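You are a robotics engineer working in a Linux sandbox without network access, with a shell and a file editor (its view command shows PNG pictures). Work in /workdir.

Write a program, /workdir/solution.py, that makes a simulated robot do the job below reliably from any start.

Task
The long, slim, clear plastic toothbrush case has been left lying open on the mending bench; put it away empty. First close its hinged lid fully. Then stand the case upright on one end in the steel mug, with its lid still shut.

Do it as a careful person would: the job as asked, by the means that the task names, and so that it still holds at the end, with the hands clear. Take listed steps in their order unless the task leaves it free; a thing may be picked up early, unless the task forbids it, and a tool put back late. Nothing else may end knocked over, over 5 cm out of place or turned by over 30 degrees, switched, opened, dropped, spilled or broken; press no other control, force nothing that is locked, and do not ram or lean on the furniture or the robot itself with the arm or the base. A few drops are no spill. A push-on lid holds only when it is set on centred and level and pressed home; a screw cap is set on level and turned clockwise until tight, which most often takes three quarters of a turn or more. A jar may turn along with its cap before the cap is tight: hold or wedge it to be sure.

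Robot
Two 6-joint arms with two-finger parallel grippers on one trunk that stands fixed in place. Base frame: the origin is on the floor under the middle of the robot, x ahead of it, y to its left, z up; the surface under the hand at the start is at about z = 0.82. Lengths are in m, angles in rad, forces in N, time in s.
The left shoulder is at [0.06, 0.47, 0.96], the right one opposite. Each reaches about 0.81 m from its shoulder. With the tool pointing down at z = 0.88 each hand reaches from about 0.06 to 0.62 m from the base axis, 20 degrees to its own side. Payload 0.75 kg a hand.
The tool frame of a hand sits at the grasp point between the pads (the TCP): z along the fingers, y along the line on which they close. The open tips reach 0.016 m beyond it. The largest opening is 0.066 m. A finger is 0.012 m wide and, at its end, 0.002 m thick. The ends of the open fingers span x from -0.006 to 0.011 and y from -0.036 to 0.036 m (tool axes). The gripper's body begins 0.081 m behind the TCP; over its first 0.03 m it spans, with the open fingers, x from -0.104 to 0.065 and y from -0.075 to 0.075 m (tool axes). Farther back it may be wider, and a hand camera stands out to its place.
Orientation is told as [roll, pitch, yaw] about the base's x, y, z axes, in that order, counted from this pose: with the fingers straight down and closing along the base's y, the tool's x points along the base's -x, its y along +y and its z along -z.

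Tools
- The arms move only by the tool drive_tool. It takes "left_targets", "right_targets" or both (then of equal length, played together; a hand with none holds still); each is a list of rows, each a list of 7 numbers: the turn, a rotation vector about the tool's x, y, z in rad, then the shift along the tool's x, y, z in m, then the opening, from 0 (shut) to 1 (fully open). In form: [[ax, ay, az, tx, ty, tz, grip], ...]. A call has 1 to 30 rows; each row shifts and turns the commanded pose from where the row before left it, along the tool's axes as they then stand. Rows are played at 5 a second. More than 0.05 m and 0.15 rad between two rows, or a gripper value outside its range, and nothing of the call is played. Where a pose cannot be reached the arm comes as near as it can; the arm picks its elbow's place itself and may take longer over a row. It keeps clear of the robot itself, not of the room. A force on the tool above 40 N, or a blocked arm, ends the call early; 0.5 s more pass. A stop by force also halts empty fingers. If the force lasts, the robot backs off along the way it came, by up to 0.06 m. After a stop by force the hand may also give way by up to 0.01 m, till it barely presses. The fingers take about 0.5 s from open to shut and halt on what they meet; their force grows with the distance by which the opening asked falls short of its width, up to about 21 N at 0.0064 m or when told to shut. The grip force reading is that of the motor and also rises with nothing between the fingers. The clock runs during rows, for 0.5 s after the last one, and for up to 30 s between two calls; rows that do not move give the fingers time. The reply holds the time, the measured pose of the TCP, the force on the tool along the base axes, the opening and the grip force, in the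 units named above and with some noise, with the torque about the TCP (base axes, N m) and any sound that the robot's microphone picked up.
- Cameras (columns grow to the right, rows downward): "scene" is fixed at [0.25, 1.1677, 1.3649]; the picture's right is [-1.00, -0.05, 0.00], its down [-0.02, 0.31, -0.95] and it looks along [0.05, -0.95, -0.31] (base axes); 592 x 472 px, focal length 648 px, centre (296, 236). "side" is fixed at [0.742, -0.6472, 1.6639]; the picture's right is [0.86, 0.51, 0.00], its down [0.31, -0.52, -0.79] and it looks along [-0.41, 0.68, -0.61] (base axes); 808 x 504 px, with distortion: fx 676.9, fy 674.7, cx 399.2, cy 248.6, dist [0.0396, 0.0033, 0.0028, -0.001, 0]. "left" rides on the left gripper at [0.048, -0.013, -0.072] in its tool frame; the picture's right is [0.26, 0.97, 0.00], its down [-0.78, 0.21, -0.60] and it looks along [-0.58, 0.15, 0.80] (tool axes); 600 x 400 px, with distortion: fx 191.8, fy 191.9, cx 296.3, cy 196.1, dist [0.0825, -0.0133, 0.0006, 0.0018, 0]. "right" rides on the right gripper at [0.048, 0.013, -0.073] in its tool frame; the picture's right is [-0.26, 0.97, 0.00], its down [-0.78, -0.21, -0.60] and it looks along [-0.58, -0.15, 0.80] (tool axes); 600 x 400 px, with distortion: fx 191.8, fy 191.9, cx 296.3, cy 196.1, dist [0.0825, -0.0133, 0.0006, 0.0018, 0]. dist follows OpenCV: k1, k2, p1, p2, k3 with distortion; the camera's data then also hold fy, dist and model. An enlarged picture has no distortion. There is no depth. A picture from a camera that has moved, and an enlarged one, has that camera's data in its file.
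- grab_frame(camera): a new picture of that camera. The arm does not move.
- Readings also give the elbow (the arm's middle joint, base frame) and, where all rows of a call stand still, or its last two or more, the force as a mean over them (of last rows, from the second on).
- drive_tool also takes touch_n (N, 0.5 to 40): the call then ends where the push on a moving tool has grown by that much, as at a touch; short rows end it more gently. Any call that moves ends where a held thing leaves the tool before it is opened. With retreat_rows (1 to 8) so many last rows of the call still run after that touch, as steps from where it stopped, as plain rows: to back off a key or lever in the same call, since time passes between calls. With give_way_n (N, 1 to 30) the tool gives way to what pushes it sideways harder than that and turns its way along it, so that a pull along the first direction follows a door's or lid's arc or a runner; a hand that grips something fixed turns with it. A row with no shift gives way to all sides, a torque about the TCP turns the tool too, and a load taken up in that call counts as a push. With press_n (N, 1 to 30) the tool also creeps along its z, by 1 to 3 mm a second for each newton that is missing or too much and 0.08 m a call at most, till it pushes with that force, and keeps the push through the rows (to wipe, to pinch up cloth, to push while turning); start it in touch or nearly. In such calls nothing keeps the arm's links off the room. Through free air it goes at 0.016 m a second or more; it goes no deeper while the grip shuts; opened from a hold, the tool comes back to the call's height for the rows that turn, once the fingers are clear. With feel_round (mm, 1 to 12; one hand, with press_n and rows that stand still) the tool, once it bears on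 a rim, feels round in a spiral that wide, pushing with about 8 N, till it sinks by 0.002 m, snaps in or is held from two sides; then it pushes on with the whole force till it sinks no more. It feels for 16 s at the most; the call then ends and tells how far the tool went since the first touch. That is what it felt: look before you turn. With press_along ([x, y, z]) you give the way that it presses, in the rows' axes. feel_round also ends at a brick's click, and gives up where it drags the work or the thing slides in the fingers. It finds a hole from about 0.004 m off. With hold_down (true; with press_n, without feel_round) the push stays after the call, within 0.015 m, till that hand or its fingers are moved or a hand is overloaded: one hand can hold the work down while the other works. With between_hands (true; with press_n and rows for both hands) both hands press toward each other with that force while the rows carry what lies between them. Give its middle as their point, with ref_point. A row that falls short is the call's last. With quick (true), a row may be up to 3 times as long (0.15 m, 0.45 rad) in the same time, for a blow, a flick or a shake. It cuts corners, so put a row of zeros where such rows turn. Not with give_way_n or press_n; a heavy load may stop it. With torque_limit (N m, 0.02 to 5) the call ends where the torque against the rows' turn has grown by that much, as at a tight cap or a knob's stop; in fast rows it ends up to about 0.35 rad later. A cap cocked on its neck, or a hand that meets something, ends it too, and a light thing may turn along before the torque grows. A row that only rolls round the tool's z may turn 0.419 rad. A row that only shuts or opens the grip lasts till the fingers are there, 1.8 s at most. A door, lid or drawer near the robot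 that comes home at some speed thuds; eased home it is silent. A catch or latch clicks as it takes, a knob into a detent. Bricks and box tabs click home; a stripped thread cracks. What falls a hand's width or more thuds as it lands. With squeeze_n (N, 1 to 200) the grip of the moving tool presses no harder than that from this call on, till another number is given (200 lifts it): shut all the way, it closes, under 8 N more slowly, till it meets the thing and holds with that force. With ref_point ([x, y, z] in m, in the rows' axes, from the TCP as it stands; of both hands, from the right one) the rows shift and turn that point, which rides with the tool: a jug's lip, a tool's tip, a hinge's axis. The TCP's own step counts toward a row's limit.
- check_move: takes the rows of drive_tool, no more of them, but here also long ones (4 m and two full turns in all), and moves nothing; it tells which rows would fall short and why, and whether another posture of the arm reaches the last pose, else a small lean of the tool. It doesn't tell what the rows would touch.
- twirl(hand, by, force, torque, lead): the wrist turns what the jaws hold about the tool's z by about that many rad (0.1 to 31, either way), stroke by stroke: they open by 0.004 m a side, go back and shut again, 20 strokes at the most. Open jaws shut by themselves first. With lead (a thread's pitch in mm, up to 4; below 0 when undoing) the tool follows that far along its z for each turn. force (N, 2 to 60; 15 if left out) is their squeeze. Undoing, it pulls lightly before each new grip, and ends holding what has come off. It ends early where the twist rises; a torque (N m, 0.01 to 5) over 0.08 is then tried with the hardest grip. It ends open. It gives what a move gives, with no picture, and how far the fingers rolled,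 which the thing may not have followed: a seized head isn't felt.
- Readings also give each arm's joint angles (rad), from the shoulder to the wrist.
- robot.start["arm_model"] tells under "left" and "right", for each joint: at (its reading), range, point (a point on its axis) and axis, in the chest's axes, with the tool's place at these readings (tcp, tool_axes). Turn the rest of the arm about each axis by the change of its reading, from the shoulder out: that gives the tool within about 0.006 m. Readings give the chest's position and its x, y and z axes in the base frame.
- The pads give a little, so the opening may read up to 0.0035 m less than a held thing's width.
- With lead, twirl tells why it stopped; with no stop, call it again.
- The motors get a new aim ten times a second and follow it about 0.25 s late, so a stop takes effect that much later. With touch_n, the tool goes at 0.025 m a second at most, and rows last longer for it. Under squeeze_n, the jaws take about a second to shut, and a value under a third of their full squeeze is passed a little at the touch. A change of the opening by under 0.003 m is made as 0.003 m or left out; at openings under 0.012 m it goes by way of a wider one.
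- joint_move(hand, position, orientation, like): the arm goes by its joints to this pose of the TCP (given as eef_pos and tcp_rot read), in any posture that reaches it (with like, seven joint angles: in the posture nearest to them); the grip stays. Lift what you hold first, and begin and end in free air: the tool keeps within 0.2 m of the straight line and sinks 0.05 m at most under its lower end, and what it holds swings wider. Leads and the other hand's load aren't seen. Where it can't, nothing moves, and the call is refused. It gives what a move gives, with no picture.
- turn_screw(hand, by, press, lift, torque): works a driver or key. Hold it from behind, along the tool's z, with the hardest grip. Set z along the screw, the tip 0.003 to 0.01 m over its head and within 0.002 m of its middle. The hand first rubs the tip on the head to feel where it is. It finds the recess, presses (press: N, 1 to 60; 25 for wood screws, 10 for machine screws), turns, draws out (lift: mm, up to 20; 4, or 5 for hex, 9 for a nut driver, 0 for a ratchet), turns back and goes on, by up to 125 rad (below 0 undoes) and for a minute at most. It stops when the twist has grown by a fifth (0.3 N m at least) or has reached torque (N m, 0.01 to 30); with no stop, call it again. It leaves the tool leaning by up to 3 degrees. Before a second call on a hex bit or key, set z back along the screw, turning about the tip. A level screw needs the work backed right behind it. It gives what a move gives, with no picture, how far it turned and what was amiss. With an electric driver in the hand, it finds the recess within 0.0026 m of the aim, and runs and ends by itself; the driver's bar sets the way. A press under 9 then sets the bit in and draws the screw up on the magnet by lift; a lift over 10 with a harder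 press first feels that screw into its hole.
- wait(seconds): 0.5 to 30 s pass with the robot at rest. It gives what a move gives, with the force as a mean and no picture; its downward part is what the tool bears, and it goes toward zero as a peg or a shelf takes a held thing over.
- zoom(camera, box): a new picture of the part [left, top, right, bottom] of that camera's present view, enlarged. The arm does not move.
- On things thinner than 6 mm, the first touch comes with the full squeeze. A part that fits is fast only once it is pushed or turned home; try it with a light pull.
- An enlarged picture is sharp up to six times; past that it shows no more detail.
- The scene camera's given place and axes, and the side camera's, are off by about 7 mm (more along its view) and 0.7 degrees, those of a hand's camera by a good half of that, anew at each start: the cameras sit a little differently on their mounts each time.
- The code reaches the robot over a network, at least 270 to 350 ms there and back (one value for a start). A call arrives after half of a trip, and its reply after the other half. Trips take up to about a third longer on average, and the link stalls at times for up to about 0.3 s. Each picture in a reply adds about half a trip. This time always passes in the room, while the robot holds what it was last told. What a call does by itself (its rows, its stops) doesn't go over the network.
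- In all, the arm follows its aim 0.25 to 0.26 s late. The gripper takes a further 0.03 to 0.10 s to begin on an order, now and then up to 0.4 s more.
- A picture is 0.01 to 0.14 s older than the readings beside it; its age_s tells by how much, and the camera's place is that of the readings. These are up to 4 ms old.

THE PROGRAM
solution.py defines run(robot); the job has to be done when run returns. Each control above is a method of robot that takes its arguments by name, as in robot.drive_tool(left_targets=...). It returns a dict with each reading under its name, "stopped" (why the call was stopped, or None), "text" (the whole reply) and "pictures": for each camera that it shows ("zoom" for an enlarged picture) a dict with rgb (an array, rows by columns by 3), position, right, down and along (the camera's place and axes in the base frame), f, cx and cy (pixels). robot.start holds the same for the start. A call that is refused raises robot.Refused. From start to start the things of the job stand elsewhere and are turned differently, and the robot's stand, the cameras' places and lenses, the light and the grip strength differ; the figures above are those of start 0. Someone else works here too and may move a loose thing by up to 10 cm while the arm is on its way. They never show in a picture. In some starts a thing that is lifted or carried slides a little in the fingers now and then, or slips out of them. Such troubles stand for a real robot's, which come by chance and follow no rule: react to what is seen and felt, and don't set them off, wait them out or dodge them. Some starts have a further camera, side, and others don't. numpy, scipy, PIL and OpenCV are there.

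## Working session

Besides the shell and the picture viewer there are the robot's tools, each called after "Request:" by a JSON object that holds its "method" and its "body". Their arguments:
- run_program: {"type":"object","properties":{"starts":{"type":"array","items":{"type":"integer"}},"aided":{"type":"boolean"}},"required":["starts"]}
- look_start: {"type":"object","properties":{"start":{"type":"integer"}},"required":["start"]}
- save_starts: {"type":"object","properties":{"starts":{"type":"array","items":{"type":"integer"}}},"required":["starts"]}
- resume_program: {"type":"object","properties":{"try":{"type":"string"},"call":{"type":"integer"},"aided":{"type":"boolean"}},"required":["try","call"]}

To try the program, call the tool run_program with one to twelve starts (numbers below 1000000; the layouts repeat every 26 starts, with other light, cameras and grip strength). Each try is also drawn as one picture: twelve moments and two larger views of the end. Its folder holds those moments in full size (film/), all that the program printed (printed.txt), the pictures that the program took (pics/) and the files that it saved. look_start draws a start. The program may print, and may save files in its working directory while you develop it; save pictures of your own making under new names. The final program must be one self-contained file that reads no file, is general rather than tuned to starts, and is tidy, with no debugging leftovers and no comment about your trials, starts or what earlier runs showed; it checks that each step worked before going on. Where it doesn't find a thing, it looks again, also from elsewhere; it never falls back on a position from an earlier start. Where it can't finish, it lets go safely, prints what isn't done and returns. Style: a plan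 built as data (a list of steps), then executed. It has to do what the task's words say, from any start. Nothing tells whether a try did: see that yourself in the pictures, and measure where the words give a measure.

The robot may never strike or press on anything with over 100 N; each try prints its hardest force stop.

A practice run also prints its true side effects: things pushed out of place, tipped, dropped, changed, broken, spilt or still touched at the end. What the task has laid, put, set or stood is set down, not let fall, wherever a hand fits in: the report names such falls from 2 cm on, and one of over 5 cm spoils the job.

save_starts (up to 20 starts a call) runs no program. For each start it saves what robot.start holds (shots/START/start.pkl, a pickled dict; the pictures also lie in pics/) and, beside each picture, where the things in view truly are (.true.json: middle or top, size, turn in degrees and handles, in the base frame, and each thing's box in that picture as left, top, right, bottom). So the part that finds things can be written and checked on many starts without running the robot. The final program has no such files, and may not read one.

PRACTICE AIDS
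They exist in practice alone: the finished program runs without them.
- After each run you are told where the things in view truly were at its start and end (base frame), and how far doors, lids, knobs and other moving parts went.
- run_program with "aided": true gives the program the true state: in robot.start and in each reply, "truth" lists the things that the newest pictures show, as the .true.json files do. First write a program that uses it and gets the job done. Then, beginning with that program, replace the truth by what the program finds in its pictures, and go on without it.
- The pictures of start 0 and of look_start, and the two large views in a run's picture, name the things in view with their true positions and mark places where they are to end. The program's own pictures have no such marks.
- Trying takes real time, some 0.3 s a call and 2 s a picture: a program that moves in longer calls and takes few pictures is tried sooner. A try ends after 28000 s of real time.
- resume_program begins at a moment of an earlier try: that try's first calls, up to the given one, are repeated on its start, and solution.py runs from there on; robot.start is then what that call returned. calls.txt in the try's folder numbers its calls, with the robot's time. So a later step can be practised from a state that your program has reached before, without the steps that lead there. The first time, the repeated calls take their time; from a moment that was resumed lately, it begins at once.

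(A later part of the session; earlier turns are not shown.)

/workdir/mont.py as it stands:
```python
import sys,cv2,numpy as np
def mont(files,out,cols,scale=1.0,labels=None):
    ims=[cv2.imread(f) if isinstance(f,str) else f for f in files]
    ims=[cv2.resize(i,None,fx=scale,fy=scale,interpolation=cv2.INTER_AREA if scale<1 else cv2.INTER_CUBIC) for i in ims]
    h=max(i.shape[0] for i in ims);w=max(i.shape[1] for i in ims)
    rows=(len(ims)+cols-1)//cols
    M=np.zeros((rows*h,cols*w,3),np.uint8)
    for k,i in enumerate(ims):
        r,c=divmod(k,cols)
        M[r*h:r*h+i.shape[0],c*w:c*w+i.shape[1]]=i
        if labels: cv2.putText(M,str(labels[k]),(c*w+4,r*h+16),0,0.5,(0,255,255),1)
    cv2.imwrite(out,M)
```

Request:
{"method": "run_program", "body": {"starts": [0,2,9,12], "aided": true}}

```text
start 0: the program ran to its end; ended at 45 s after 28 calls; force stops 0; side effects: none; picture: runs/011_start0/film.png
truly, at the start (base frame, m): travel case lid middle [0.355, 0.033, 0.856], turned to 110.0 degrees (shut 0.0, open 110.0); toothbrush travel case middle [0.387, 0.029, 0.831], turned 83.0 degrees; steel mug middle [0.432, 0.257, 0.864], turned 66.0 degrees; toothbrush middle [0.451, -0.3, 0.828], turned 90.0 degrees; stitch length dial middle [0.684, -0.125, 1.053], turned to 60.0 degrees (shut 0.0, open 180.0); notions tray middle [0.595, -0.13, 0.83], turned -90.0 degrees; thread tension dial middle [0.689, 0.155, 1.058], turned to 90.0 degrees (shut 0.0, open 180.0); striped hem sample middle [0.603, 0.027, 0.821], its own corners [[0.57, 0.097, 0.822], [0.561, -0.032, 0.822], [0.634, -0.043, 0.821], [0.643, 0.087, 0.821]], 100% lying open; sewing start button middle [0.697, 0.148, 1.01], slid to -0.0 (shut 0.0, open 0.003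); sewing machine power switch middle [0.687, -0.118, 0.92], slid to 0.0 (shut 0.0, open 0.014); thimble middle [0.563, -0.27, 0.831], turned 90.0 degrees
truly, at the end (base frame, m): travel case lid middle [0.411, 0.029, 0.853], turned to 6.2 degrees (shut 0.0, open 110.0); toothbrush travel case middle [0.412, 0.029, 0.831], turned 83.0 degrees; steel mug middle [0.432, 0.257, 0.864], turned 66.0 degrees; striped hem sample middle [0.603, 0.027, 0.821], its own corners [[0.57, 0.097, 0.822], [0.561, -0.032, 0.822], [0.634, -0.043, 0.821], [0.643, 0.087, 0.821]], 100% lying open; notions tray middle [0.595, -0.13, 0.83], turned -90.0 degrees; toothbrush middle [0.451, -0.3, 0.828], turned 90.0 degrees; sewing machine power switch middle [0.687, -0.118, 0.92], slid to 0.0 (shut 0.0, open 0.014); thimble middle [0.563, -0.27, 0.831], turned 90.0 degrees; brass button middle [0.59, -0.25, 0.824], turned 90.0 degrees; denim patch middle [0.604, 0.227, 0.821], its own corners [[0.558, 0.289, 0.821], [0.563, 0.169, 0.822], [0.647, 0.166, 0.821], [0.642, 0.286, 0.821]], 100% lying open; stitch length dial middle [0.684, -0.125, 1.053], turned to 60.0 degrees (shut 0.0, open 180.0); sewing start button middle [0.697, 0.148, 1.01], slid to -0.0 (shut 0.0, open 0.003); sewing machine middle [0.755, 0.02, 0.968], turned -90.0 degrees; needle bar middle [0.726, 0.142, 0.959], slid to 0.0 (shut 0.0, open 0.01); thread tension dial middle [0.689, 0.155, 1.058], turned to 90.0 degrees (shut 0.0, open 180.0); presser foot lever middle [0.754, 0.188, 0.983], slid to 0.0 (shut 0.0, open 0.014)
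truly, parts that move: travel case lid turns from 0 (shut) to 110 (open) degrees: 110 at the start, 4.2 to 110 on the way, 6.2 at the end; stitch length dial turns from 0 (shut) to 180 (open) degrees: 60 at the start, 60 to 60 on the way, 60 at the end; thread tension dial turns from 0 (shut) to 180 (open) degrees: 90 at the start, 90 to 90 on the way, 90 at the end; sewing start button slides from 0 (shut) to 3 (open) mm: -0 at the start, -0 to -0 on the way, -0 at the end; sewing machine power switch slides from 0 (shut) to 14 (open) mm: 0 at the start, 0 to 0 on the way, 0 at the end; needle bar slides from 0 (shut) to 10 (open) mm: 0 at the start, 0 to 0 on the way, 0 at the end; presser foot lever slides from 0 (shut) to 14 (open) mm: 0 at the start, 0 to 0 on the way, 0 at the end
not done: press the lid did not click

start 2: the program ran to its end; ended at 39 s after 28 calls; force stops 0; side effects: none; picture: runs/011_start2/film.png
truly, at the start (base frame, m): travel case lid middle [0.468, -0.079, 0.856], turned to 110.0 degrees (shut 0.0, open 110.0); toothbrush travel case middle [0.444, -0.057, 0.831], turned -132.0 degrees; steel mug middle [0.374, 0.212, 0.864], turned -120.0 degrees; toothbrush middle [0.42, -0.263, 0.828], turned 90.0 degrees; thread tension dial middle [0.689, 0.155, 1.058], turned to 90.0 degrees (shut 0.0, open 180.0); stitch length dial middle [0.684, -0.125, 1.053], turned to 60.0 degrees (shut 0.0, open 180.0); striped hem sample middle [0.603, 0.027, 0.821], its own corners [[0.57, 0.097, 0.822], [0.561, -0.032, 0.822], [0.634, -0.043, 0.821], [0.643, 0.087, 0.821]], 100% lying open; notions tray middle [0.595, -0.13, 0.83], turned -90.0 degrees; thimble middle [0.563, -0.27, 0.831], turned 90.0 degrees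; sewing start button middle [0.697, 0.148, 1.01], slid to -0.0 (shut 0.0, open 0.003); brass button middle [0.59, -0.25, 0.824], turned 90.0 degrees; denim patch middle [0.604, 0.227, 0.821], its own corners [[0.558, 0.289, 0.821], [0.563, 0.169, 0.822], [0.647, 0.166, 0.821], [0.642, 0.286, 0.821]], 100% lying open
truly, at the end (base frame, m): travel case lid middle [0.421, -0.037, 0.853], turned to 6.2 degrees (shut 0.0, open 110.0); toothbrush travel case middle [0.421, -0.036, 0.831], turned -137.0 degrees; steel mug middle [0.374, 0.212, 0.864], turned -120.0 degrees; toothbrush middle [0.42, -0.263, 0.828], turned 90.0 degrees; notions tray middle [0.595, -0.13, 0.83], turned -90.0 degrees; striped hem sample middle [0.603, 0.027, 0.821], its own corners [[0.57, 0.097, 0.822], [0.561, -0.032, 0.822], [0.634, -0.043, 0.821], [0.643, 0.087, 0.821]], 100% lying open; thimble middle [0.563, -0.27, 0.831], turned 90.0 degrees; brass button middle [0.59, -0.25, 0.824], turned 90.0 degrees; coat button middle [0.63, -0.225, 0.822], turned 90.0 degrees; sewing machine power switch middle [0.687, -0.118, 0.92], slid to 0.0 (shut 0.0, open 0.014); stitch length dial middle [0.684, -0.125, 1.053], turned to 60.0 degrees (shut 0.0, open 180.0); denim patch middle [0.604, 0.227, 0.821], its own corners [[0.558, 0.289, 0.821], [0.563, 0.169, 0.822], [0.647, 0.166, 0.821], [0.642, 0.286, 0.821]], 100% lying open; sewing machine middle [0.755, 0.02, 0.968], turned -90.0 degrees; sewing start button middle [0.697, 0.148, 1.01], slid to -0.0 (shut 0.0, open 0.003); needle bar middle [0.726, 0.142, 0.959], slid to 0.0 (shut 0.0, open 0.01); ultrasonic start button middle [0.582, -0.42, 0.873], slid to -0.0 (shut 0.0, open 0.003)
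truly, parts that move: travel case lid turns from 0 (shut) to 110 (open) degrees: 110 at the start, 4.6 to 110 on the way, 6.2 at the end; thread tension dial turns from 0 (shut) to 180 (open) degrees: 90 at the start, 90 to 90 on the way, 90 at the end; stitch length dial turns from 0 (shut) to 180 (open) degrees: 60 at the start, 60 to 60 on the way, 60 at the end; sewing start button slides from 0 (shut) to 3 (open) mm: -0 at the start, -0 to -0 on the way, -0 at the end; sewing machine power switch slides from 0 (shut) to 14 (open) mm: 0 at the start, 0 to 0 on the way, 0 at the end; ultrasonic start button slides from 0 (shut) to 3 (open) mm: -0 at the start, -0 to -0 on the way, -0 at the end; sewing hand wheel turns from 0 (shut) to 360 (open) degrees: -0 at the start, -0 to -0 on the way, -0 at the end; needle bar slides from 0 (shut) to 10 (open) mm: 0 at the start, 0 to 0 on the way, 0 at the end
not done: press the lid did not click

start 9: the program ran to its end; ended at 89 s after 55 calls; force stops 0; side effects: brush case is still touched; brush case lid is still touched; picture: runs/011_start9/film.png
truly, at the start (base frame, m): travel case lid middle [0.423, -0.196, 0.856], turned to 110.0 degrees (shut 0.0, open 110.0); toothbrush travel case middle [0.434, -0.227, 0.831], turned 20.0 degrees; steel mug middle [0.479, 0.157, 0.864], turned -17.0 degrees; toothbrush middle [0.42, -0.42, 0.828], turned 90.0 degrees; stitch length dial middle [0.684, -0.125, 1.053], turned to 60.0 degrees (shut 0.0, open 180.0); thimble middle [0.563, -0.27, 0.831], turned 90.0 degrees; striped hem sample middle [0.603, 0.027, 0.821], its own corners [[0.57, 0.097, 0.822], [0.561, -0.032, 0.822], [0.634, -0.043, 0.821], [0.643, 0.087, 0.821]], 100%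 lying open; thread tension dial middle [0.689, 0.155, 1.058], turned to 90.0 degrees (shut 0.0, open 180.0); ultrasonic start button middle [0.582, -0.42, 0.873], slid to -0.0 (shut 0.0, open 0.003); sewing start button middle [0.697, 0.148, 1.01], slid to -0.0 (shut 0.0, open 0.003); brass button middle [0.59, -0.25, 0.824], turned 90.0 degrees; notions tray middle [0.595, -0.13, 0.83], turned -90.0 degrees
truly, at the end (base frame, m): travel case lid middle [0.492, 0.168, 1.007], turned to -0.0 degrees (shut 0.0, open 110.0); toothbrush travel case middle [0.512, 0.169, 1.005], turned 166.0 degrees; steel mug middle [0.479, 0.157, 0.864], turned -17.0 degrees; thread tension dial middle [0.689, 0.155, 1.058], turned to 90.0 degrees (shut 0.0, open 180.0); sewing start button middle [0.697, 0.148, 1.01], slid to -0.0 (shut 0.0, open 0.003); needle bar middle [0.726, 0.142, 0.959], slid to 0.0 (shut 0.0, open 0.01); denim patch middle [0.604, 0.227, 0.821], its own corners [[0.558, 0.289, 0.821], [0.563, 0.169, 0.822], [0.647, 0.166, 0.821], [0.642, 0.286, 0.821]], 100% lying open; presser foot lever middle [0.754, 0.188, 0.983], slid to 0.0 (shut 0.0, open 0.014); striped hem sample middle [0.603, 0.027, 0.821], its own corners [[0.57, 0.097, 0.822], [0.561, -0.032, 0.822], [0.634, -0.043, 0.821], [0.643, 0.087, 0.821]], 100% lying open; bobbin middle [0.575, 0.36, 0.826], turned 90.0 degrees; sewing machine middle [0.755, 0.02, 0.968], turned -90.0 degrees; spare bobbin middle [0.572, 0.4, 0.826], turned 90.0 degrees; winder chuck middle [0.695, 0.39, 0.869], turned to 0.0 degrees (shut 0.0, open 360.0); stitch length dial middle [0.684, -0.125, 1.053], turned to 60.0 degrees (shut 0.0, open 180.0); bobbin winder switch middle [0.642, 0.437, 0.872], slid to 0.0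 (shut 0.0, open 0.014); sewing machine power switch middle [0.687, -0.118, 0.92], slid to 0.0 (shut 0.0, open 0.014)
truly, parts that move: travel case lid turns from 0 (shut) to 110 (open) degrees: 110 at the start, -0 to 110 on the way, -0 at the end; stitch length dial turns from 0 (shut) to 180 (open) degrees: 60 at the start, 60 to 60 on the way, 60 at the end; thread tension dial turns from 0 (shut) to 180 (open) degrees: 90 at the start, 90 to 90 on the way, 90 at the end; ultrasonic start button slides from 0 (shut) to 3 (open) mm: -0 at the start, -0 to -0 on the way, -0 at the end; sewing start button slides from 0 (shut) to 3 (open) mm: -0 at the start, -0 to -0 on the way, -0 at the end; sewing hand wheel turns from 0 (shut) to 360 (open) degrees: -0 at the start, -0 to -0 on the way, -0 at the end; sewing machine power switch slides from 0 (shut) to 14 (open) mm: 0 at the start, 0 to 0 on the way, 0 at the end; needle bar slides from 0 (shut) to 10 (open) mm: 0 at the start, 0 to 0 on the way, 0 at the end
not done: stand the case met the rim

start 12: the program ran to its end; ended at 72 s after 49 calls; force stops 0; side effects: brush case is still touched; picture: runs/011_start12/film.png
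truly, at the start (base frame, m): travel case lid middle [0.411, 0.058, 0.856], turned to 110.0 degrees (shut 0.0, open 110.0); toothbrush travel case middle [0.435, 0.08, 0.831], turned 132.0 degrees; steel mug middle [0.404, 0.247, 0.864], turned 32.0 degrees; toothbrush middle [0.42, -0.224, 0.828], turned 90.0 degrees; bobbin middle [0.575, 0.36, 0.826], turned 90.0 degrees; spare bobbin middle [0.572, 0.4, 0.826], turned 90.0 degrees; thread tension dial middle [0.689, 0.155, 1.058], turned to 90.0 degrees (shut 0.0, open 180.0); denim patch middle [0.603, 0.227, 0.821], its own corners [[0.558, 0.289, 0.821], [0.563, 0.169, 0.822], [0.647, 0.166, 0.821], [0.642, 0.286, 0.821]], 100% lying open; thread spool middle [0.575, 0.47, 0.845], turned 90.0 degrees; stitch length dial middle [0.684, -0.125, 1.053], turned to 60.0 degrees (shut 0.0, open 180.0); sewing start button middle [0.697, 0.148, 1.01], slid to -0.0 (shut 0.0, open 0.003); striped hem sample middle [0.603, 0.027, 0.821], its own corners [[0.57, 0.097, 0.822], [0.561, -0.032, 0.822], [0.634, -0.043, 0.821], [0.643, 0.087, 0.821]], 100% lying open; notions tray middle [0.595, -0.13, 0.83], turned -90.0 degrees; bobbin winder switch middle [0.642, 0.437, 0.872], slid to 0.0 (shut 0.0, open 0.014); thread spool middle [0.575, 0.52, 0.845], turned 90.0 degrees; sewing machine power switch middle [0.688, -0.118, 0.92], slid to 0.0 (shut 0.0, open 0.014)
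truly, at the end (base frame, m): travel case lid middle [0.414, 0.242, 1.004], turned to 0.0 degrees (shut 0.0, open 110.0); toothbrush travel case middle [0.433, 0.249, 1.004], turned 133.0 degrees; steel mug middle [0.405, 0.245, 0.865], turned 32.0 degrees; denim patch middle [0.603, 0.227, 0.821], its own corners [[0.558, 0.289, 0.821], [0.563, 0.169, 0.822], [0.647, 0.166, 0.821], [0.642, 0.286, 0.821]], 100% lying open; thread tension dial middle [0.689, 0.155, 1.058], turned to 90.0 degrees (shut 0.0, open 180.0); bobbin middle [0.575, 0.36, 0.826], turned 90.0 degrees; sewing start button middle [0.697, 0.148, 1.01], slid to -0.0 (shut 0.0, open 0.003); spare bobbin middle [0.572, 0.4, 0.826], turned 90.0 degrees; needle bar middle [0.726, 0.143, 0.959], slid to 0.0 (shut 0.0, open 0.01); thread spool middle [0.575, 0.47, 0.845], turned 90.0 degrees; bobbin winder switch middle [0.642, 0.437, 0.872], slid to 0.0 (shut 0.0, open 0.014); presser foot lever middle [0.754, 0.188, 0.983], slid to 0.0 (shut 0.0, open 0.014); winder chuck middle [0.695, 0.39, 0.869], turned to 0.0 degrees (shut 0.0, open 360.0); striped hem sample middle [0.603, 0.027, 0.821], its own corners [[0.57, 0.097, 0.822], [0.561, -0.032, 0.822], [0.634, -0.043, 0.821], [0.643, 0.087, 0.821]], 100% lying open; thread spool middle [0.575, 0.52, 0.845], turned 90.0 degrees; bobbin winder middle [0.675, 0.43, 0.858], turned -90.0 degrees
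truly, parts that move: travel case lid turns from 0 (shut) to 110 (open) degrees: 110 at the start, -0 to 110 on the way, 0 at the end; thread tension dial turns from 0 (shut) to 180 (open) degrees: 90 at the start, 90 to 90 on the way, 90 at the end; stitch length dial turns from 0 (shut) to 180 (open) degrees: 60 at the start, 60 to 60 on the way, 60 at the end; sewing start button slides from 0 (shut) to 3 (open) mm: -0 at the start, -0 to -0 on the way, -0 at the end; bobbin winder switch slides from 0 (shut) to 14 (open) mm: 0 at the start, 0 to 0 on the way, 0 at the end; sewing machine power switch slides from 0 (shut) to 14 (open) mm: 0 at the start, 0 to 0 on the way, 0 at the end; needle bar slides from 0 (shut) to 10 (open) mm: 0 at the start, 0 to 0 on the way, 0 at the end; presser foot lever slides from 0 (shut) to 14 (open) mm: 0 at the start, 0 to 0 on the way, 0 at the end
not done: stand the case met the rim
```

```bash
cd /workdir; for s in 0 2; do sed -n '/^pinch/,$p' runs/011_start$s/trace.txt | cut -c1-150; echo; done; sed -n '/^press/,$p' runs/011_start12/trace.txt | cut -c1-150;  sed -n '/^press/,/^locate/p' runs/011_start9/trace.txt | cut -c1-150
```

```text
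pinch
   17.0 l 13 [211 300 1140] lag [1 -0 -0] F [7 -6 8] w 0.0659 | [0.387, 0.029, 0.831] y83.0 t0 lid 110.0 mug [0.432, 0.257] 
   20.6 r 14 [341 -15 910] lag [0 -1 1] F [-10 -13 1] w 0.0659 | [0.387, 0.029, 0.831] y83.0 t0 lid 110.0 mug [0.432, 0.257] 
 pic above right
   22.9 r 5 [353 -15 871] lag [0 0 0] F [1 3 6] w 0.0659 | [0.387, 0.029, 0.831] y83.0 t0 lid 110.0 mug [0.432, 0.257] 
 pic astride right
   24.8 r 1 [353 -16 869] lag [0 -1 -2] F [-1 2 4] w 0.0086 | [0.394, 0.029, 0.832] y84.0 t1 lid 109.3 mug [0.432, 0.257] 
fold
   28.0 r 12 [398 -21 869] lag [0 -0 3] F [-22 -15 3] w 0.0084 | [0.41, 0.026, 0.831] y84.0 t0 lid 51.9 mug [0.432, 0.257] 
   29.2 r 1 [398 -22 869] lag [1 -0 2] F [-18 -12 4] w 0.0254 | [0.41, 0.026, 0.831] y84.0 t0 lid 51.8 mug [0.432, 0.257] 
   30.8 r 4 [420 -25 890] lag [1 -1 1] F [-25 -17 3] w 0.0254 | [0.41, 0.026, 0.831] y84.0 t0 lid 51.8 mug [0.432, 0.257] 
 pic out right
   32.7 r 3 [397 -21 899] lag [0 -0 -5] F [26 18 -5] w 0.0 | [0.403, 0.026, 0.831] y81.0 t0 lid 42.9 mug [0.432, 0.257] 
 pic behind right
press
   38.1 r 20 [413 -19 874] lag [-2 4 7] F [19 16 3] w 0.0 | [0.411, 0.028, 0.831] y83.0 t0 lid 5.4 mug [0.432, 0.257] 
   39.3 r 2 [413 -19 873] lag [-1 4 9] F [8 4 14] w 0.0 | [0.412, 0.028, 0.831] y83.0 t0 lid 4.6 mug [0.432, 0.257] 
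   40.5 r 2 [414 -19 873] lag [-1 4 12] F [-6 -6 13] w 0.0 | [0.412, 0.029, 0.831] y83.0 t0 lid 4.7 mug [0.432, 0.257] 
   41.8 r 2 [414 -19 873] lag [-1 4 15] F [-4 -4 15] w 0.0 | [0.412, 0.029, 0.831] y83.0 t0 lid 4.7 mug [0.432, 0.257] 
   43.0 r 2 [414 -19 873] lag [-1 5 18] F [-14 -13 16] w 0.0 | [0.412, 0.029, 0.831] y83.0 t0 lid 4.2 mug [0.432, 0.257] 
   44.4 r 3 [414 -22 892] lag [-1 2 -4] F [1 2 -9] w 0.0 | [0.412, 0.029, 0.831] y83.0 t0 lid 6.2 mug [0.432, 0.257] 

pinch
   13.8 r 2 [445 -117 912] lag [-0 -1 1] F [-15 -12 -0] w 0.066 | [0.444, -0.057, 0.831] y-132.0 t0 lid 110.0 mug [0.374, 0.212] 
 pic above right
   16.0 r 5 [436 -108 873] lag [-1 1 1] F [4 3 7] w 0.066 | [0.444, -0.057, 0.831] y-132.0 t0 lid 110.0 mug [0.374, 0.212] 
 pic astride right
   17.9 r 1 [435 -108 871] lag [-2 0 -1] F [-2 -2 5] w 0.0096 | [0.438, -0.05, 0.832] y-135.0 t2 lid 109.8 mug [0.374, 0.212] 
fold
   21.1 r 12 [405 -76 876] lag [4 1 8] F [-5 -19 7] w 0.0096 | [0.43, -0.044, 0.831] y-135.0 t0 lid 54.9 mug [0.374, 0.212] 
   23.1 r 1 [404 -76 876] lag [4 1 8] F [-0 2 -1] w 0.0256 | [0.43, -0.044, 0.831] y-135.0 t0 lid 54.7 mug [0.374, 0.212] 
   24.7 r 4 [382 -62 888] lag [-2 0 -3] F [-1 -4 -8] w 0.0256 | [0.429, -0.043, 0.831] y-135.0 t0 lid 54.6 mug [0.374, 0.212] 
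 pic out right
   26.5 r 3 [400 -77 902] lag [-0 0 -4] F [8 23 -5] w 0.0 | [0.429, -0.043, 0.831] y-135.0 t0 lid 54.6 mug [0.374, 0.212] 
 pic behind right
press
   31.8 r 20 [391 -66 873] lag [4 -1 5] F [5 8 2] w 0.0 | [0.423, -0.035, 0.831] y-137.0 t0 lid 5.6 mug [0.374, 0.212] 
   33.0 r 2 [392 -66 872] lag [4 -1 7] F [1 5 13] w 0.0 | [0.423, -0.035, 0.831] y-137.0 t0 lid 5.0 mug [0.374, 0.212] 
   34.2 r 2 [392 -66 872] lag [4 -1 10] F [0 1 14] w 0.0 | [0.423, -0.035, 0.831] y-137.0 t0 lid 5.1 mug [0.374, 0.212] 
   35.5 r 2 [392 -66 872] lag [4 -0 13] F [0 5 19] w 0.0 | [0.424, -0.034, 0.831] y-137.0 t0 lid 4.9 mug [0.374, 0.212] 
   36.6 r 2 [392 -65 872] lag [5 0 16] F [-0 3 20] w 0.0 | [0.424, -0.034, 0.831] y-137.0 t0 lid 4.7 mug [0.374, 0.212] 
   37.8 r 2 [393 -65 872] lag [5 1 19] F [-4 -3 22] w 0.0 | [0.425, -0.033, 0.831] y-137.0 t0 lid 4.6 mug [0.374, 0.212] 
   39.2 r 3 [388 -67 893] lag [0 -2 -5] F [-2 -2 -9] w 0.0 | [0.421, -0.036, 0.831] y-137.0 t0 lid 6.2 mug [0.374, 0.212] 

press
   37.0 l 20 [441 24 879] lag [-1 -3 13] F [12 -11 6] w 0.0 | [0.376, 0.062, 0.834] y131.0 t12 lid 4.7 mug [0.404, 0.247] 
   38.5 l 2 [439 20 878] lag [-3 -7 14] F [-5 2 15] w 0.0 | [0.376, 0.06, 0.832] y131.0 t3 lid 3.9 mug [0.404, 0.247] 
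   39.7 l 2 [438 19 877] lag [-4 -8 17] F [-2 -0 16] w 0.0 | [0.377, 0.06, 0.831] y131.0 t0 lid 3.9 mug [0.404, 0.247] 
   40.9 l 2 [440 19 876] lag [-2 -8 18] F [2 -1 17] w 0.0 | [0.377, 0.06, 0.831] y131.0 t0 lid -0.0 mug [0.404, 0.247] ['heard: click']
   42.2 l 2 [439 24 895] lag [-3 -3 -2] F [-0 1 -8] w 0.0 | [0.377, 0.063, 0.831] y131.0 t0 lid -0.0 mug [0.404, 0.247] 
locate
   45.2 l 11 [391 55 940] lag [-1 2 -1] F [-2 3 3] w 0.066 | [0.377, 0.063, 0.831] y131.0 t0 lid -0.0 mug [0.404, 0.247] 
 pic look left
relay
take
   48.6 l 10 [343 103 887] lag [-1 2 0] F [2 -2 6] w 0.066 | [0.377, 0.063, 0.831] y131.0 t0 lid -0.0 mug [0.404, 0.247] 
 pic over left
   51.1 l 6 [354 90 845] lag [0 1 1] F [-8 11 4] w 0.066 | [0.377, 0.063, 0.831] y131.0 t0 lid -0.0 mug [0.404, 0.247] 
 pic around left
   53.3 l 1 [356 89 846] lag [2 -1 2] F [-2 2 5] w 0.035 | [0.378, 0.062, 0.831] y132.0 t0 lid -0.0 mug [0.404, 0.247] 
 pic gripped left
   55.3 l 3 [353 90 881] lag [-1 1 -3] F [0 1 -10] w 0.035 | [0.376, 0.064, 0.866] y132.0 t0 lid -0.0 mug [0.404, 0.247] 
stand
   61.2 l 25 [414 257 1069] lag [-2 0 -4] F [1 3 3] w 0.035 | [0.43, 0.254, 1.043] y156.0 t92 lid 0.0 mug [0.404, 0.247] 
 pic hover left
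   62.9 l 2 [414 256 1055] lag [-2 -1 -3] F [1 -1 5] w 0.035 | [0.43, 0.253, 1.029] y146.0 t91 lid 0.0 mug [0.404, 0.247] 
 pic hover2 left
   64.7 l 2 [414 256 1048] lag [-2 -1 -2] F [-0 -1 6] w 0.035 | [0.43, 0.252, 1.022] y146.0 t91 lid 0.0 mug [0.404, 0.247] 
   65.7 l 1 [415 255 1043] lag [-2 -2 -2] F [-1 -3 6] w 0.035 | [0.431, 0.251, 1.018] y146.0 t91 lid 0.0 mug [0.404, 0.247] 
   66.8 l 1 [415 255 1039] lag [-2 -1 -2] F [0 -2 5] w 0.035 | [0.431, 0.252, 1.013] y145.0 t91 lid 0.0 mug [0.404, 0.247] 
   67.8 l 1 [415 255 1034] lag [-2 -1 -2] F [-0 -2 4] w 0.035 | [0.431, 0.252, 1.008] y146.0 t91 lid 0.0 mug [0.404, 0.247] 
   68.9 l 1 [415 255 1031] lag [-1 -1 0] F [-1 -2 7] w 0.035 | [0.431, 0.251, 1.005] y148.0 t92 lid 0.0 mug [0.404, 0.247] 
   69.9 l 1 [416 255 1030] lag [-0 -2 5] F [-1 -2 12] w 0.035 | [0.432, 0.25, 1.005] y141.0 t92 lid 0.0 mug [0.404, 0.246] 
   71.0 l 1 [417 254 1030] lag [0 -3 9] F [-1 -4 14] w 0.035 | [0.433, 0.249, 1.004] y133.0 t91 lid 0.0 mug [0.405, 0.245] 
 pic down left
press
   33.6 r 20 [447 -260 872] lag [3 3 4] F [5 1 -2] w 0.0 | [0.421, -0.266, 0.831] y17.0 t0 lid 5.5 mug [0.479, 0.157] 
   34.9 r 2 [448 -260 871] lag [3 3 7] F [8 -1 15] w 0.0 | [0.422, -0.266, 0.831] y17.0 t0 lid 4.6 mug [0.479, 0.157] 
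   36.1 r 2 [448 -260 871] lag [3 3 10] F [7 -1 18] w 0.0 | [0.422, -0.266, 0.831] y17.0 t0 lid 4.4 mug [0.479, 0.157] 
   37.4 r 2 [448 -261 870] lag [4 2 12] F [5 -2 21] w 0.0 | [0.423, -0.265, 0.831] y17.0 t0 lid 1.2 mug [0.479, 0.157] 
   38.7 r 2 [449 -260 870] lag [4 3 15] F [1 -3 23] w 0.0 | [0.423, -0.265, 0.831] y17.0 t0 lid -0.0 mug [0.479, 0.157] ['heard: click']
   40.1 r 3 [446 -263 895] lag [1 -0 -3] F [1 -0 -9] w 0.0 | [0.421, -0.266, 0.831] y17.0 t0 lid -0.0 mug [0.479, 0.157] 
locate
```

```bash
cd /workdir; cat > lg.py <<'EOF'
import pickle,glob,cv2,numpy as np
from mont import mont
def load(pat):
    out=[]
    for d in sorted(glob.glob('runs/'+pat)):
        try: L=pickle.load(open(d+'/log.pkl','rb'))
        except Exception: continue
        for i,e in enumerate(L): e['run']=d[5:];e['i']=i;out.append(e)
    return out
def bgr(e): return np.ascontiguousarray(e['pic']['rgb'][...,::-1])
EOF
python3 -c "
from lg import *
L=[e for e in load('011_*') if e['tag']=='survey' and e['cam'] in('left','right')]
mont([bgr(e) for e in L],'v/a.png',2,0.9,[e['run']+e['cam'] for e in L])
L=[e for e in load('011_*') if e['tag'] in('hover','hover2','down','gripped')]
mont([bgr(e) for e in L],'v/b.png',2,0.9,[e['run']+e['tag'] for e in L])
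"
```

```text
(no output)
```

View /workdir/v/a.png

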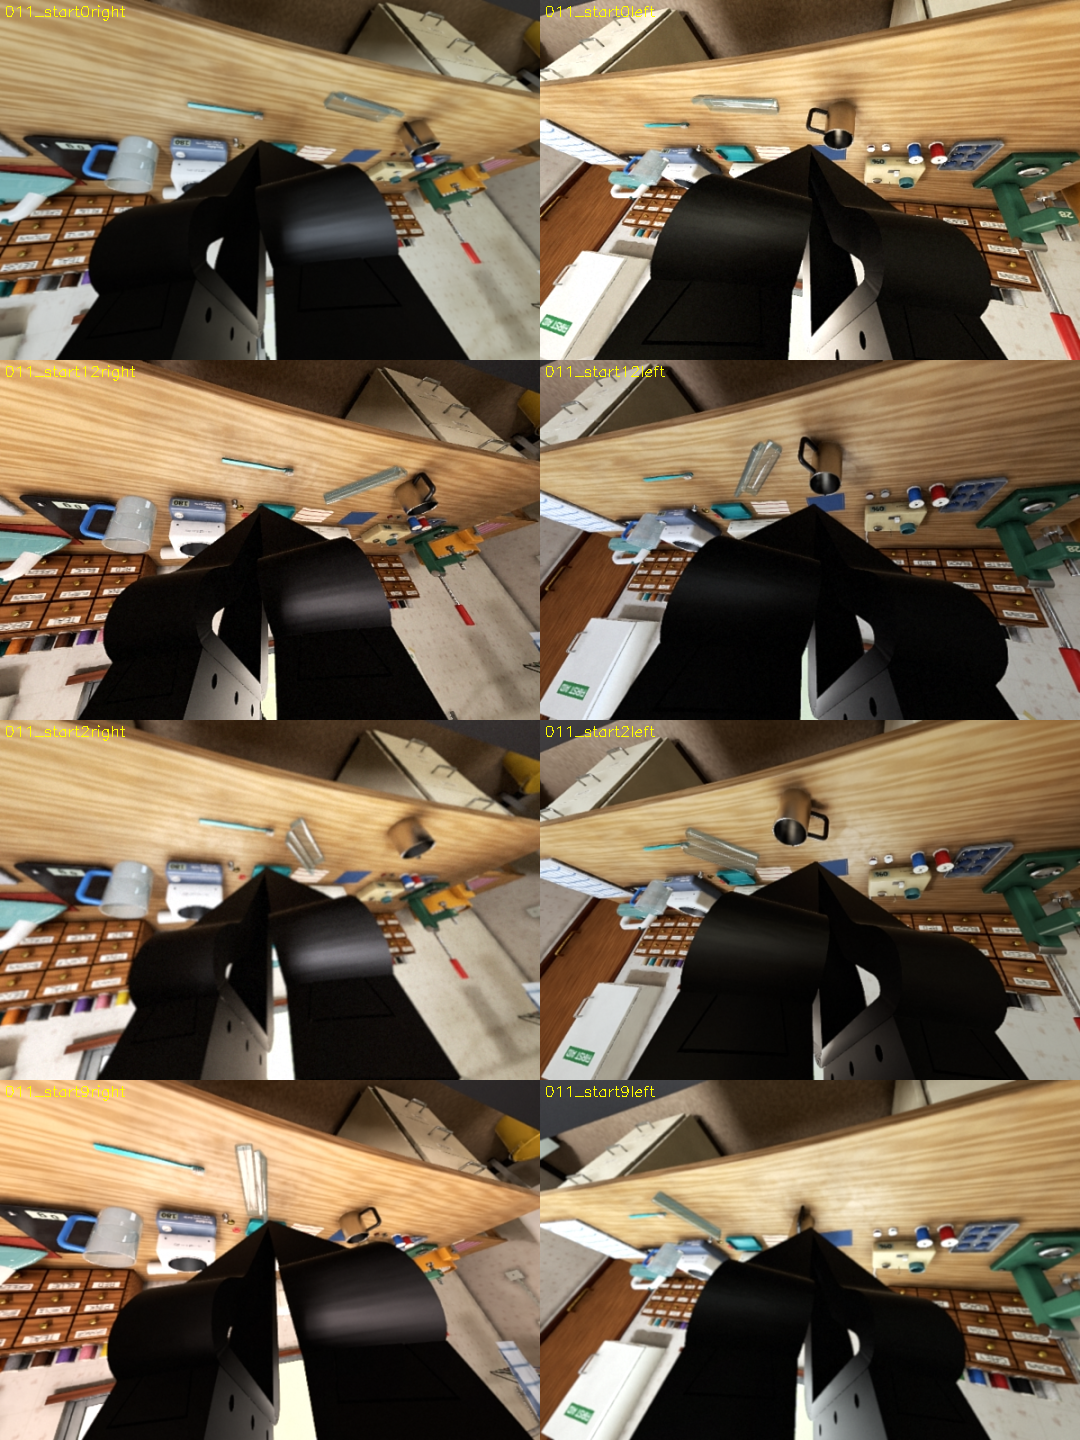

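View /workdir/v/b.png

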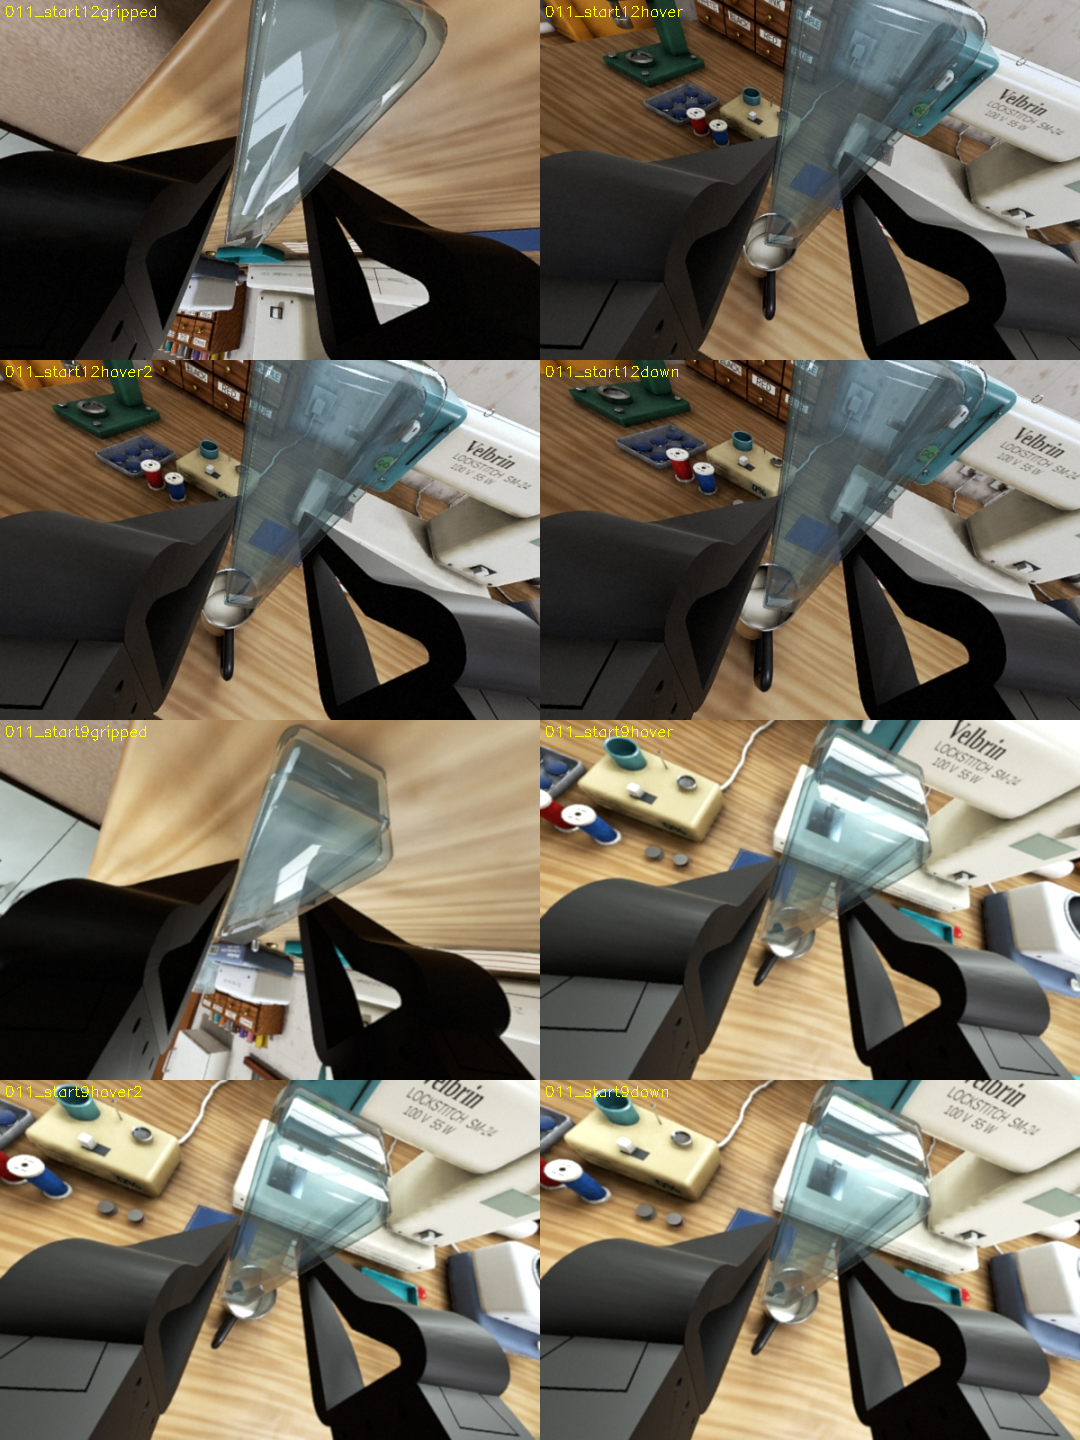

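```bash
cd /workdir; cat > t.py <<'EOF'
from lg import *
L=[e for e in load('011_*') if e['tag'] in('look','above','astride','out','behind','over')]
L=[e for e in L if e['run'] in('011_start0','011_start2','011_start12')]
L=[L[i] for i in (0,1,3,5,6,8,10,13,16)]
ims=[]
for e in L:
    f=np.log(cv2.GaussianBlur(e['pic']['rgb'].astype(np.float32),(0,0),0.8)+8)
    T=f[...,2]-f[...,0]
    v=np.clip((T+1.2)*190,0,255).astype(np.uint8)
    ims+=[bgr(e)[:280,100:500],cv2.applyColorMap(v,cv2.COLORMAP_TURBO)[:280,100:500]]
mont(ims,'v/a.png',4,0.9,[e['run'][4:]+e['tag'] for e in L for _ in(0,1)])
EOF
python3 t.py
```

```text
(no output)
```

View /workdir/v/a.png

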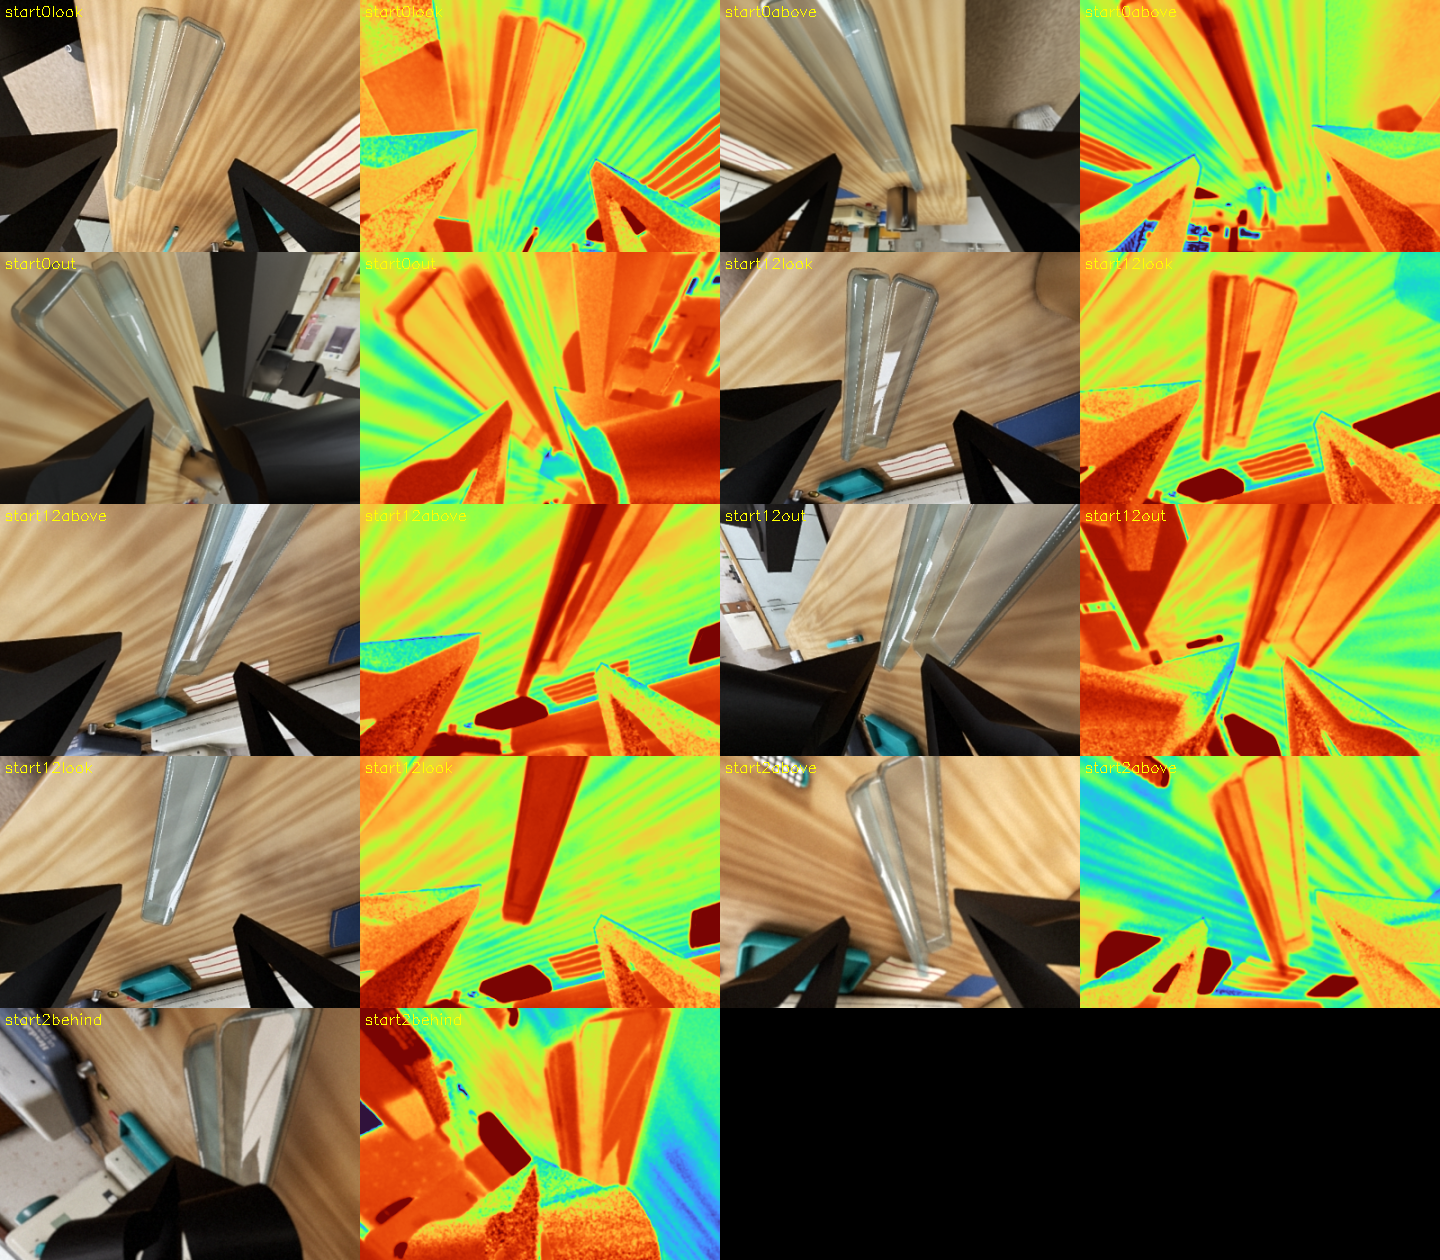

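```bash
cd /workdir; cat > t.py <<'EOF'
from lg import *
L=[e for e in load('011_*') if e['tag'] in('look','above','astride','out','behind','over')]
L=[e for e in L if e['run'] in('011_start0','011_start2','011_start12')]
L=[L[i] for i in (0,1,3,5,6,8,10,13,16)]
ims=[]
for e in L:
    f=np.log(cv2.GaussianBlur(e['pic']['rgb'].astype(np.float32),(0,0),0.8)+8)
    T=f[...,2]-f[...,0]
    m=(T<-0.35)&(f[...,0]>np.log(110))
    m[200:]=0
    m=cv2.erode(m.astype(np.uint8),np.ones((13,13)))>0
    hp=f-cv2.GaussianBlur(f,(0,0),4)
    X=hp[m]; 
    S=np.cov(X.T); ev,V=np.linalg.eigh(S)
    g=V[:,2]/V[1,2]
    print(e['run'],e['tag'],np.sqrt(ev).round(4),g.round(2),np.exp(f[m].mean(0)).round())
    def show(v):
        v=(v-np.median(v[m]))
        return cv2.applyColorMap(np.clip(v*300+70,0,255).astype(np.uint8),cv2.COLORMAP_TURBO)[:280,100:500]
    a=f[...,2]/g[2]-f[...,0]/g[0]
    b=f[...,1]-f[...,0]/g[0]
    ims+=[show(T),show(a),show(b*1.5)]
mont(ims[:18],'v/a.png',3,0.8,[e['run'][4:]+e['tag'] for e in L for _ in(0,1,2)])
EOF
python3 t.py
```

```text
011_start0 look [0.0034 0.0074 0.0812] [0.62 1.   1.46] [196. 155. 103.]
011_start0 above [0.0022 0.0081 0.0822] [0.65 1.   1.42] [182. 150. 102.]
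011_start0 out [0.003  0.0102 0.0458] [0.62 1.   1.61] [175. 146. 101.]
011_start12 look [0.0032 0.0063 0.064 ] [0.68 1.   1.31] [167. 134.  96.]
011_start12 above [0.0028 0.0058 0.0648] [0.68 1.   1.33] [183. 150. 109.]
011_start12 out [0.0034 0.0061 0.0422] [0.68 1.   1.35] [150. 117.  83.]
011_start12 look [0.0028 0.0055 0.0726] [0.66 1.   1.33] [181. 148. 108.]
011_start2 above [0.0035 0.0102 0.0644] [0.65 1.   1.43] [213. 169. 114.]
011_start2 behind [0.0047 0.0059 0.0361] [0.65 1.   1.37] [161. 121.  79.]
```

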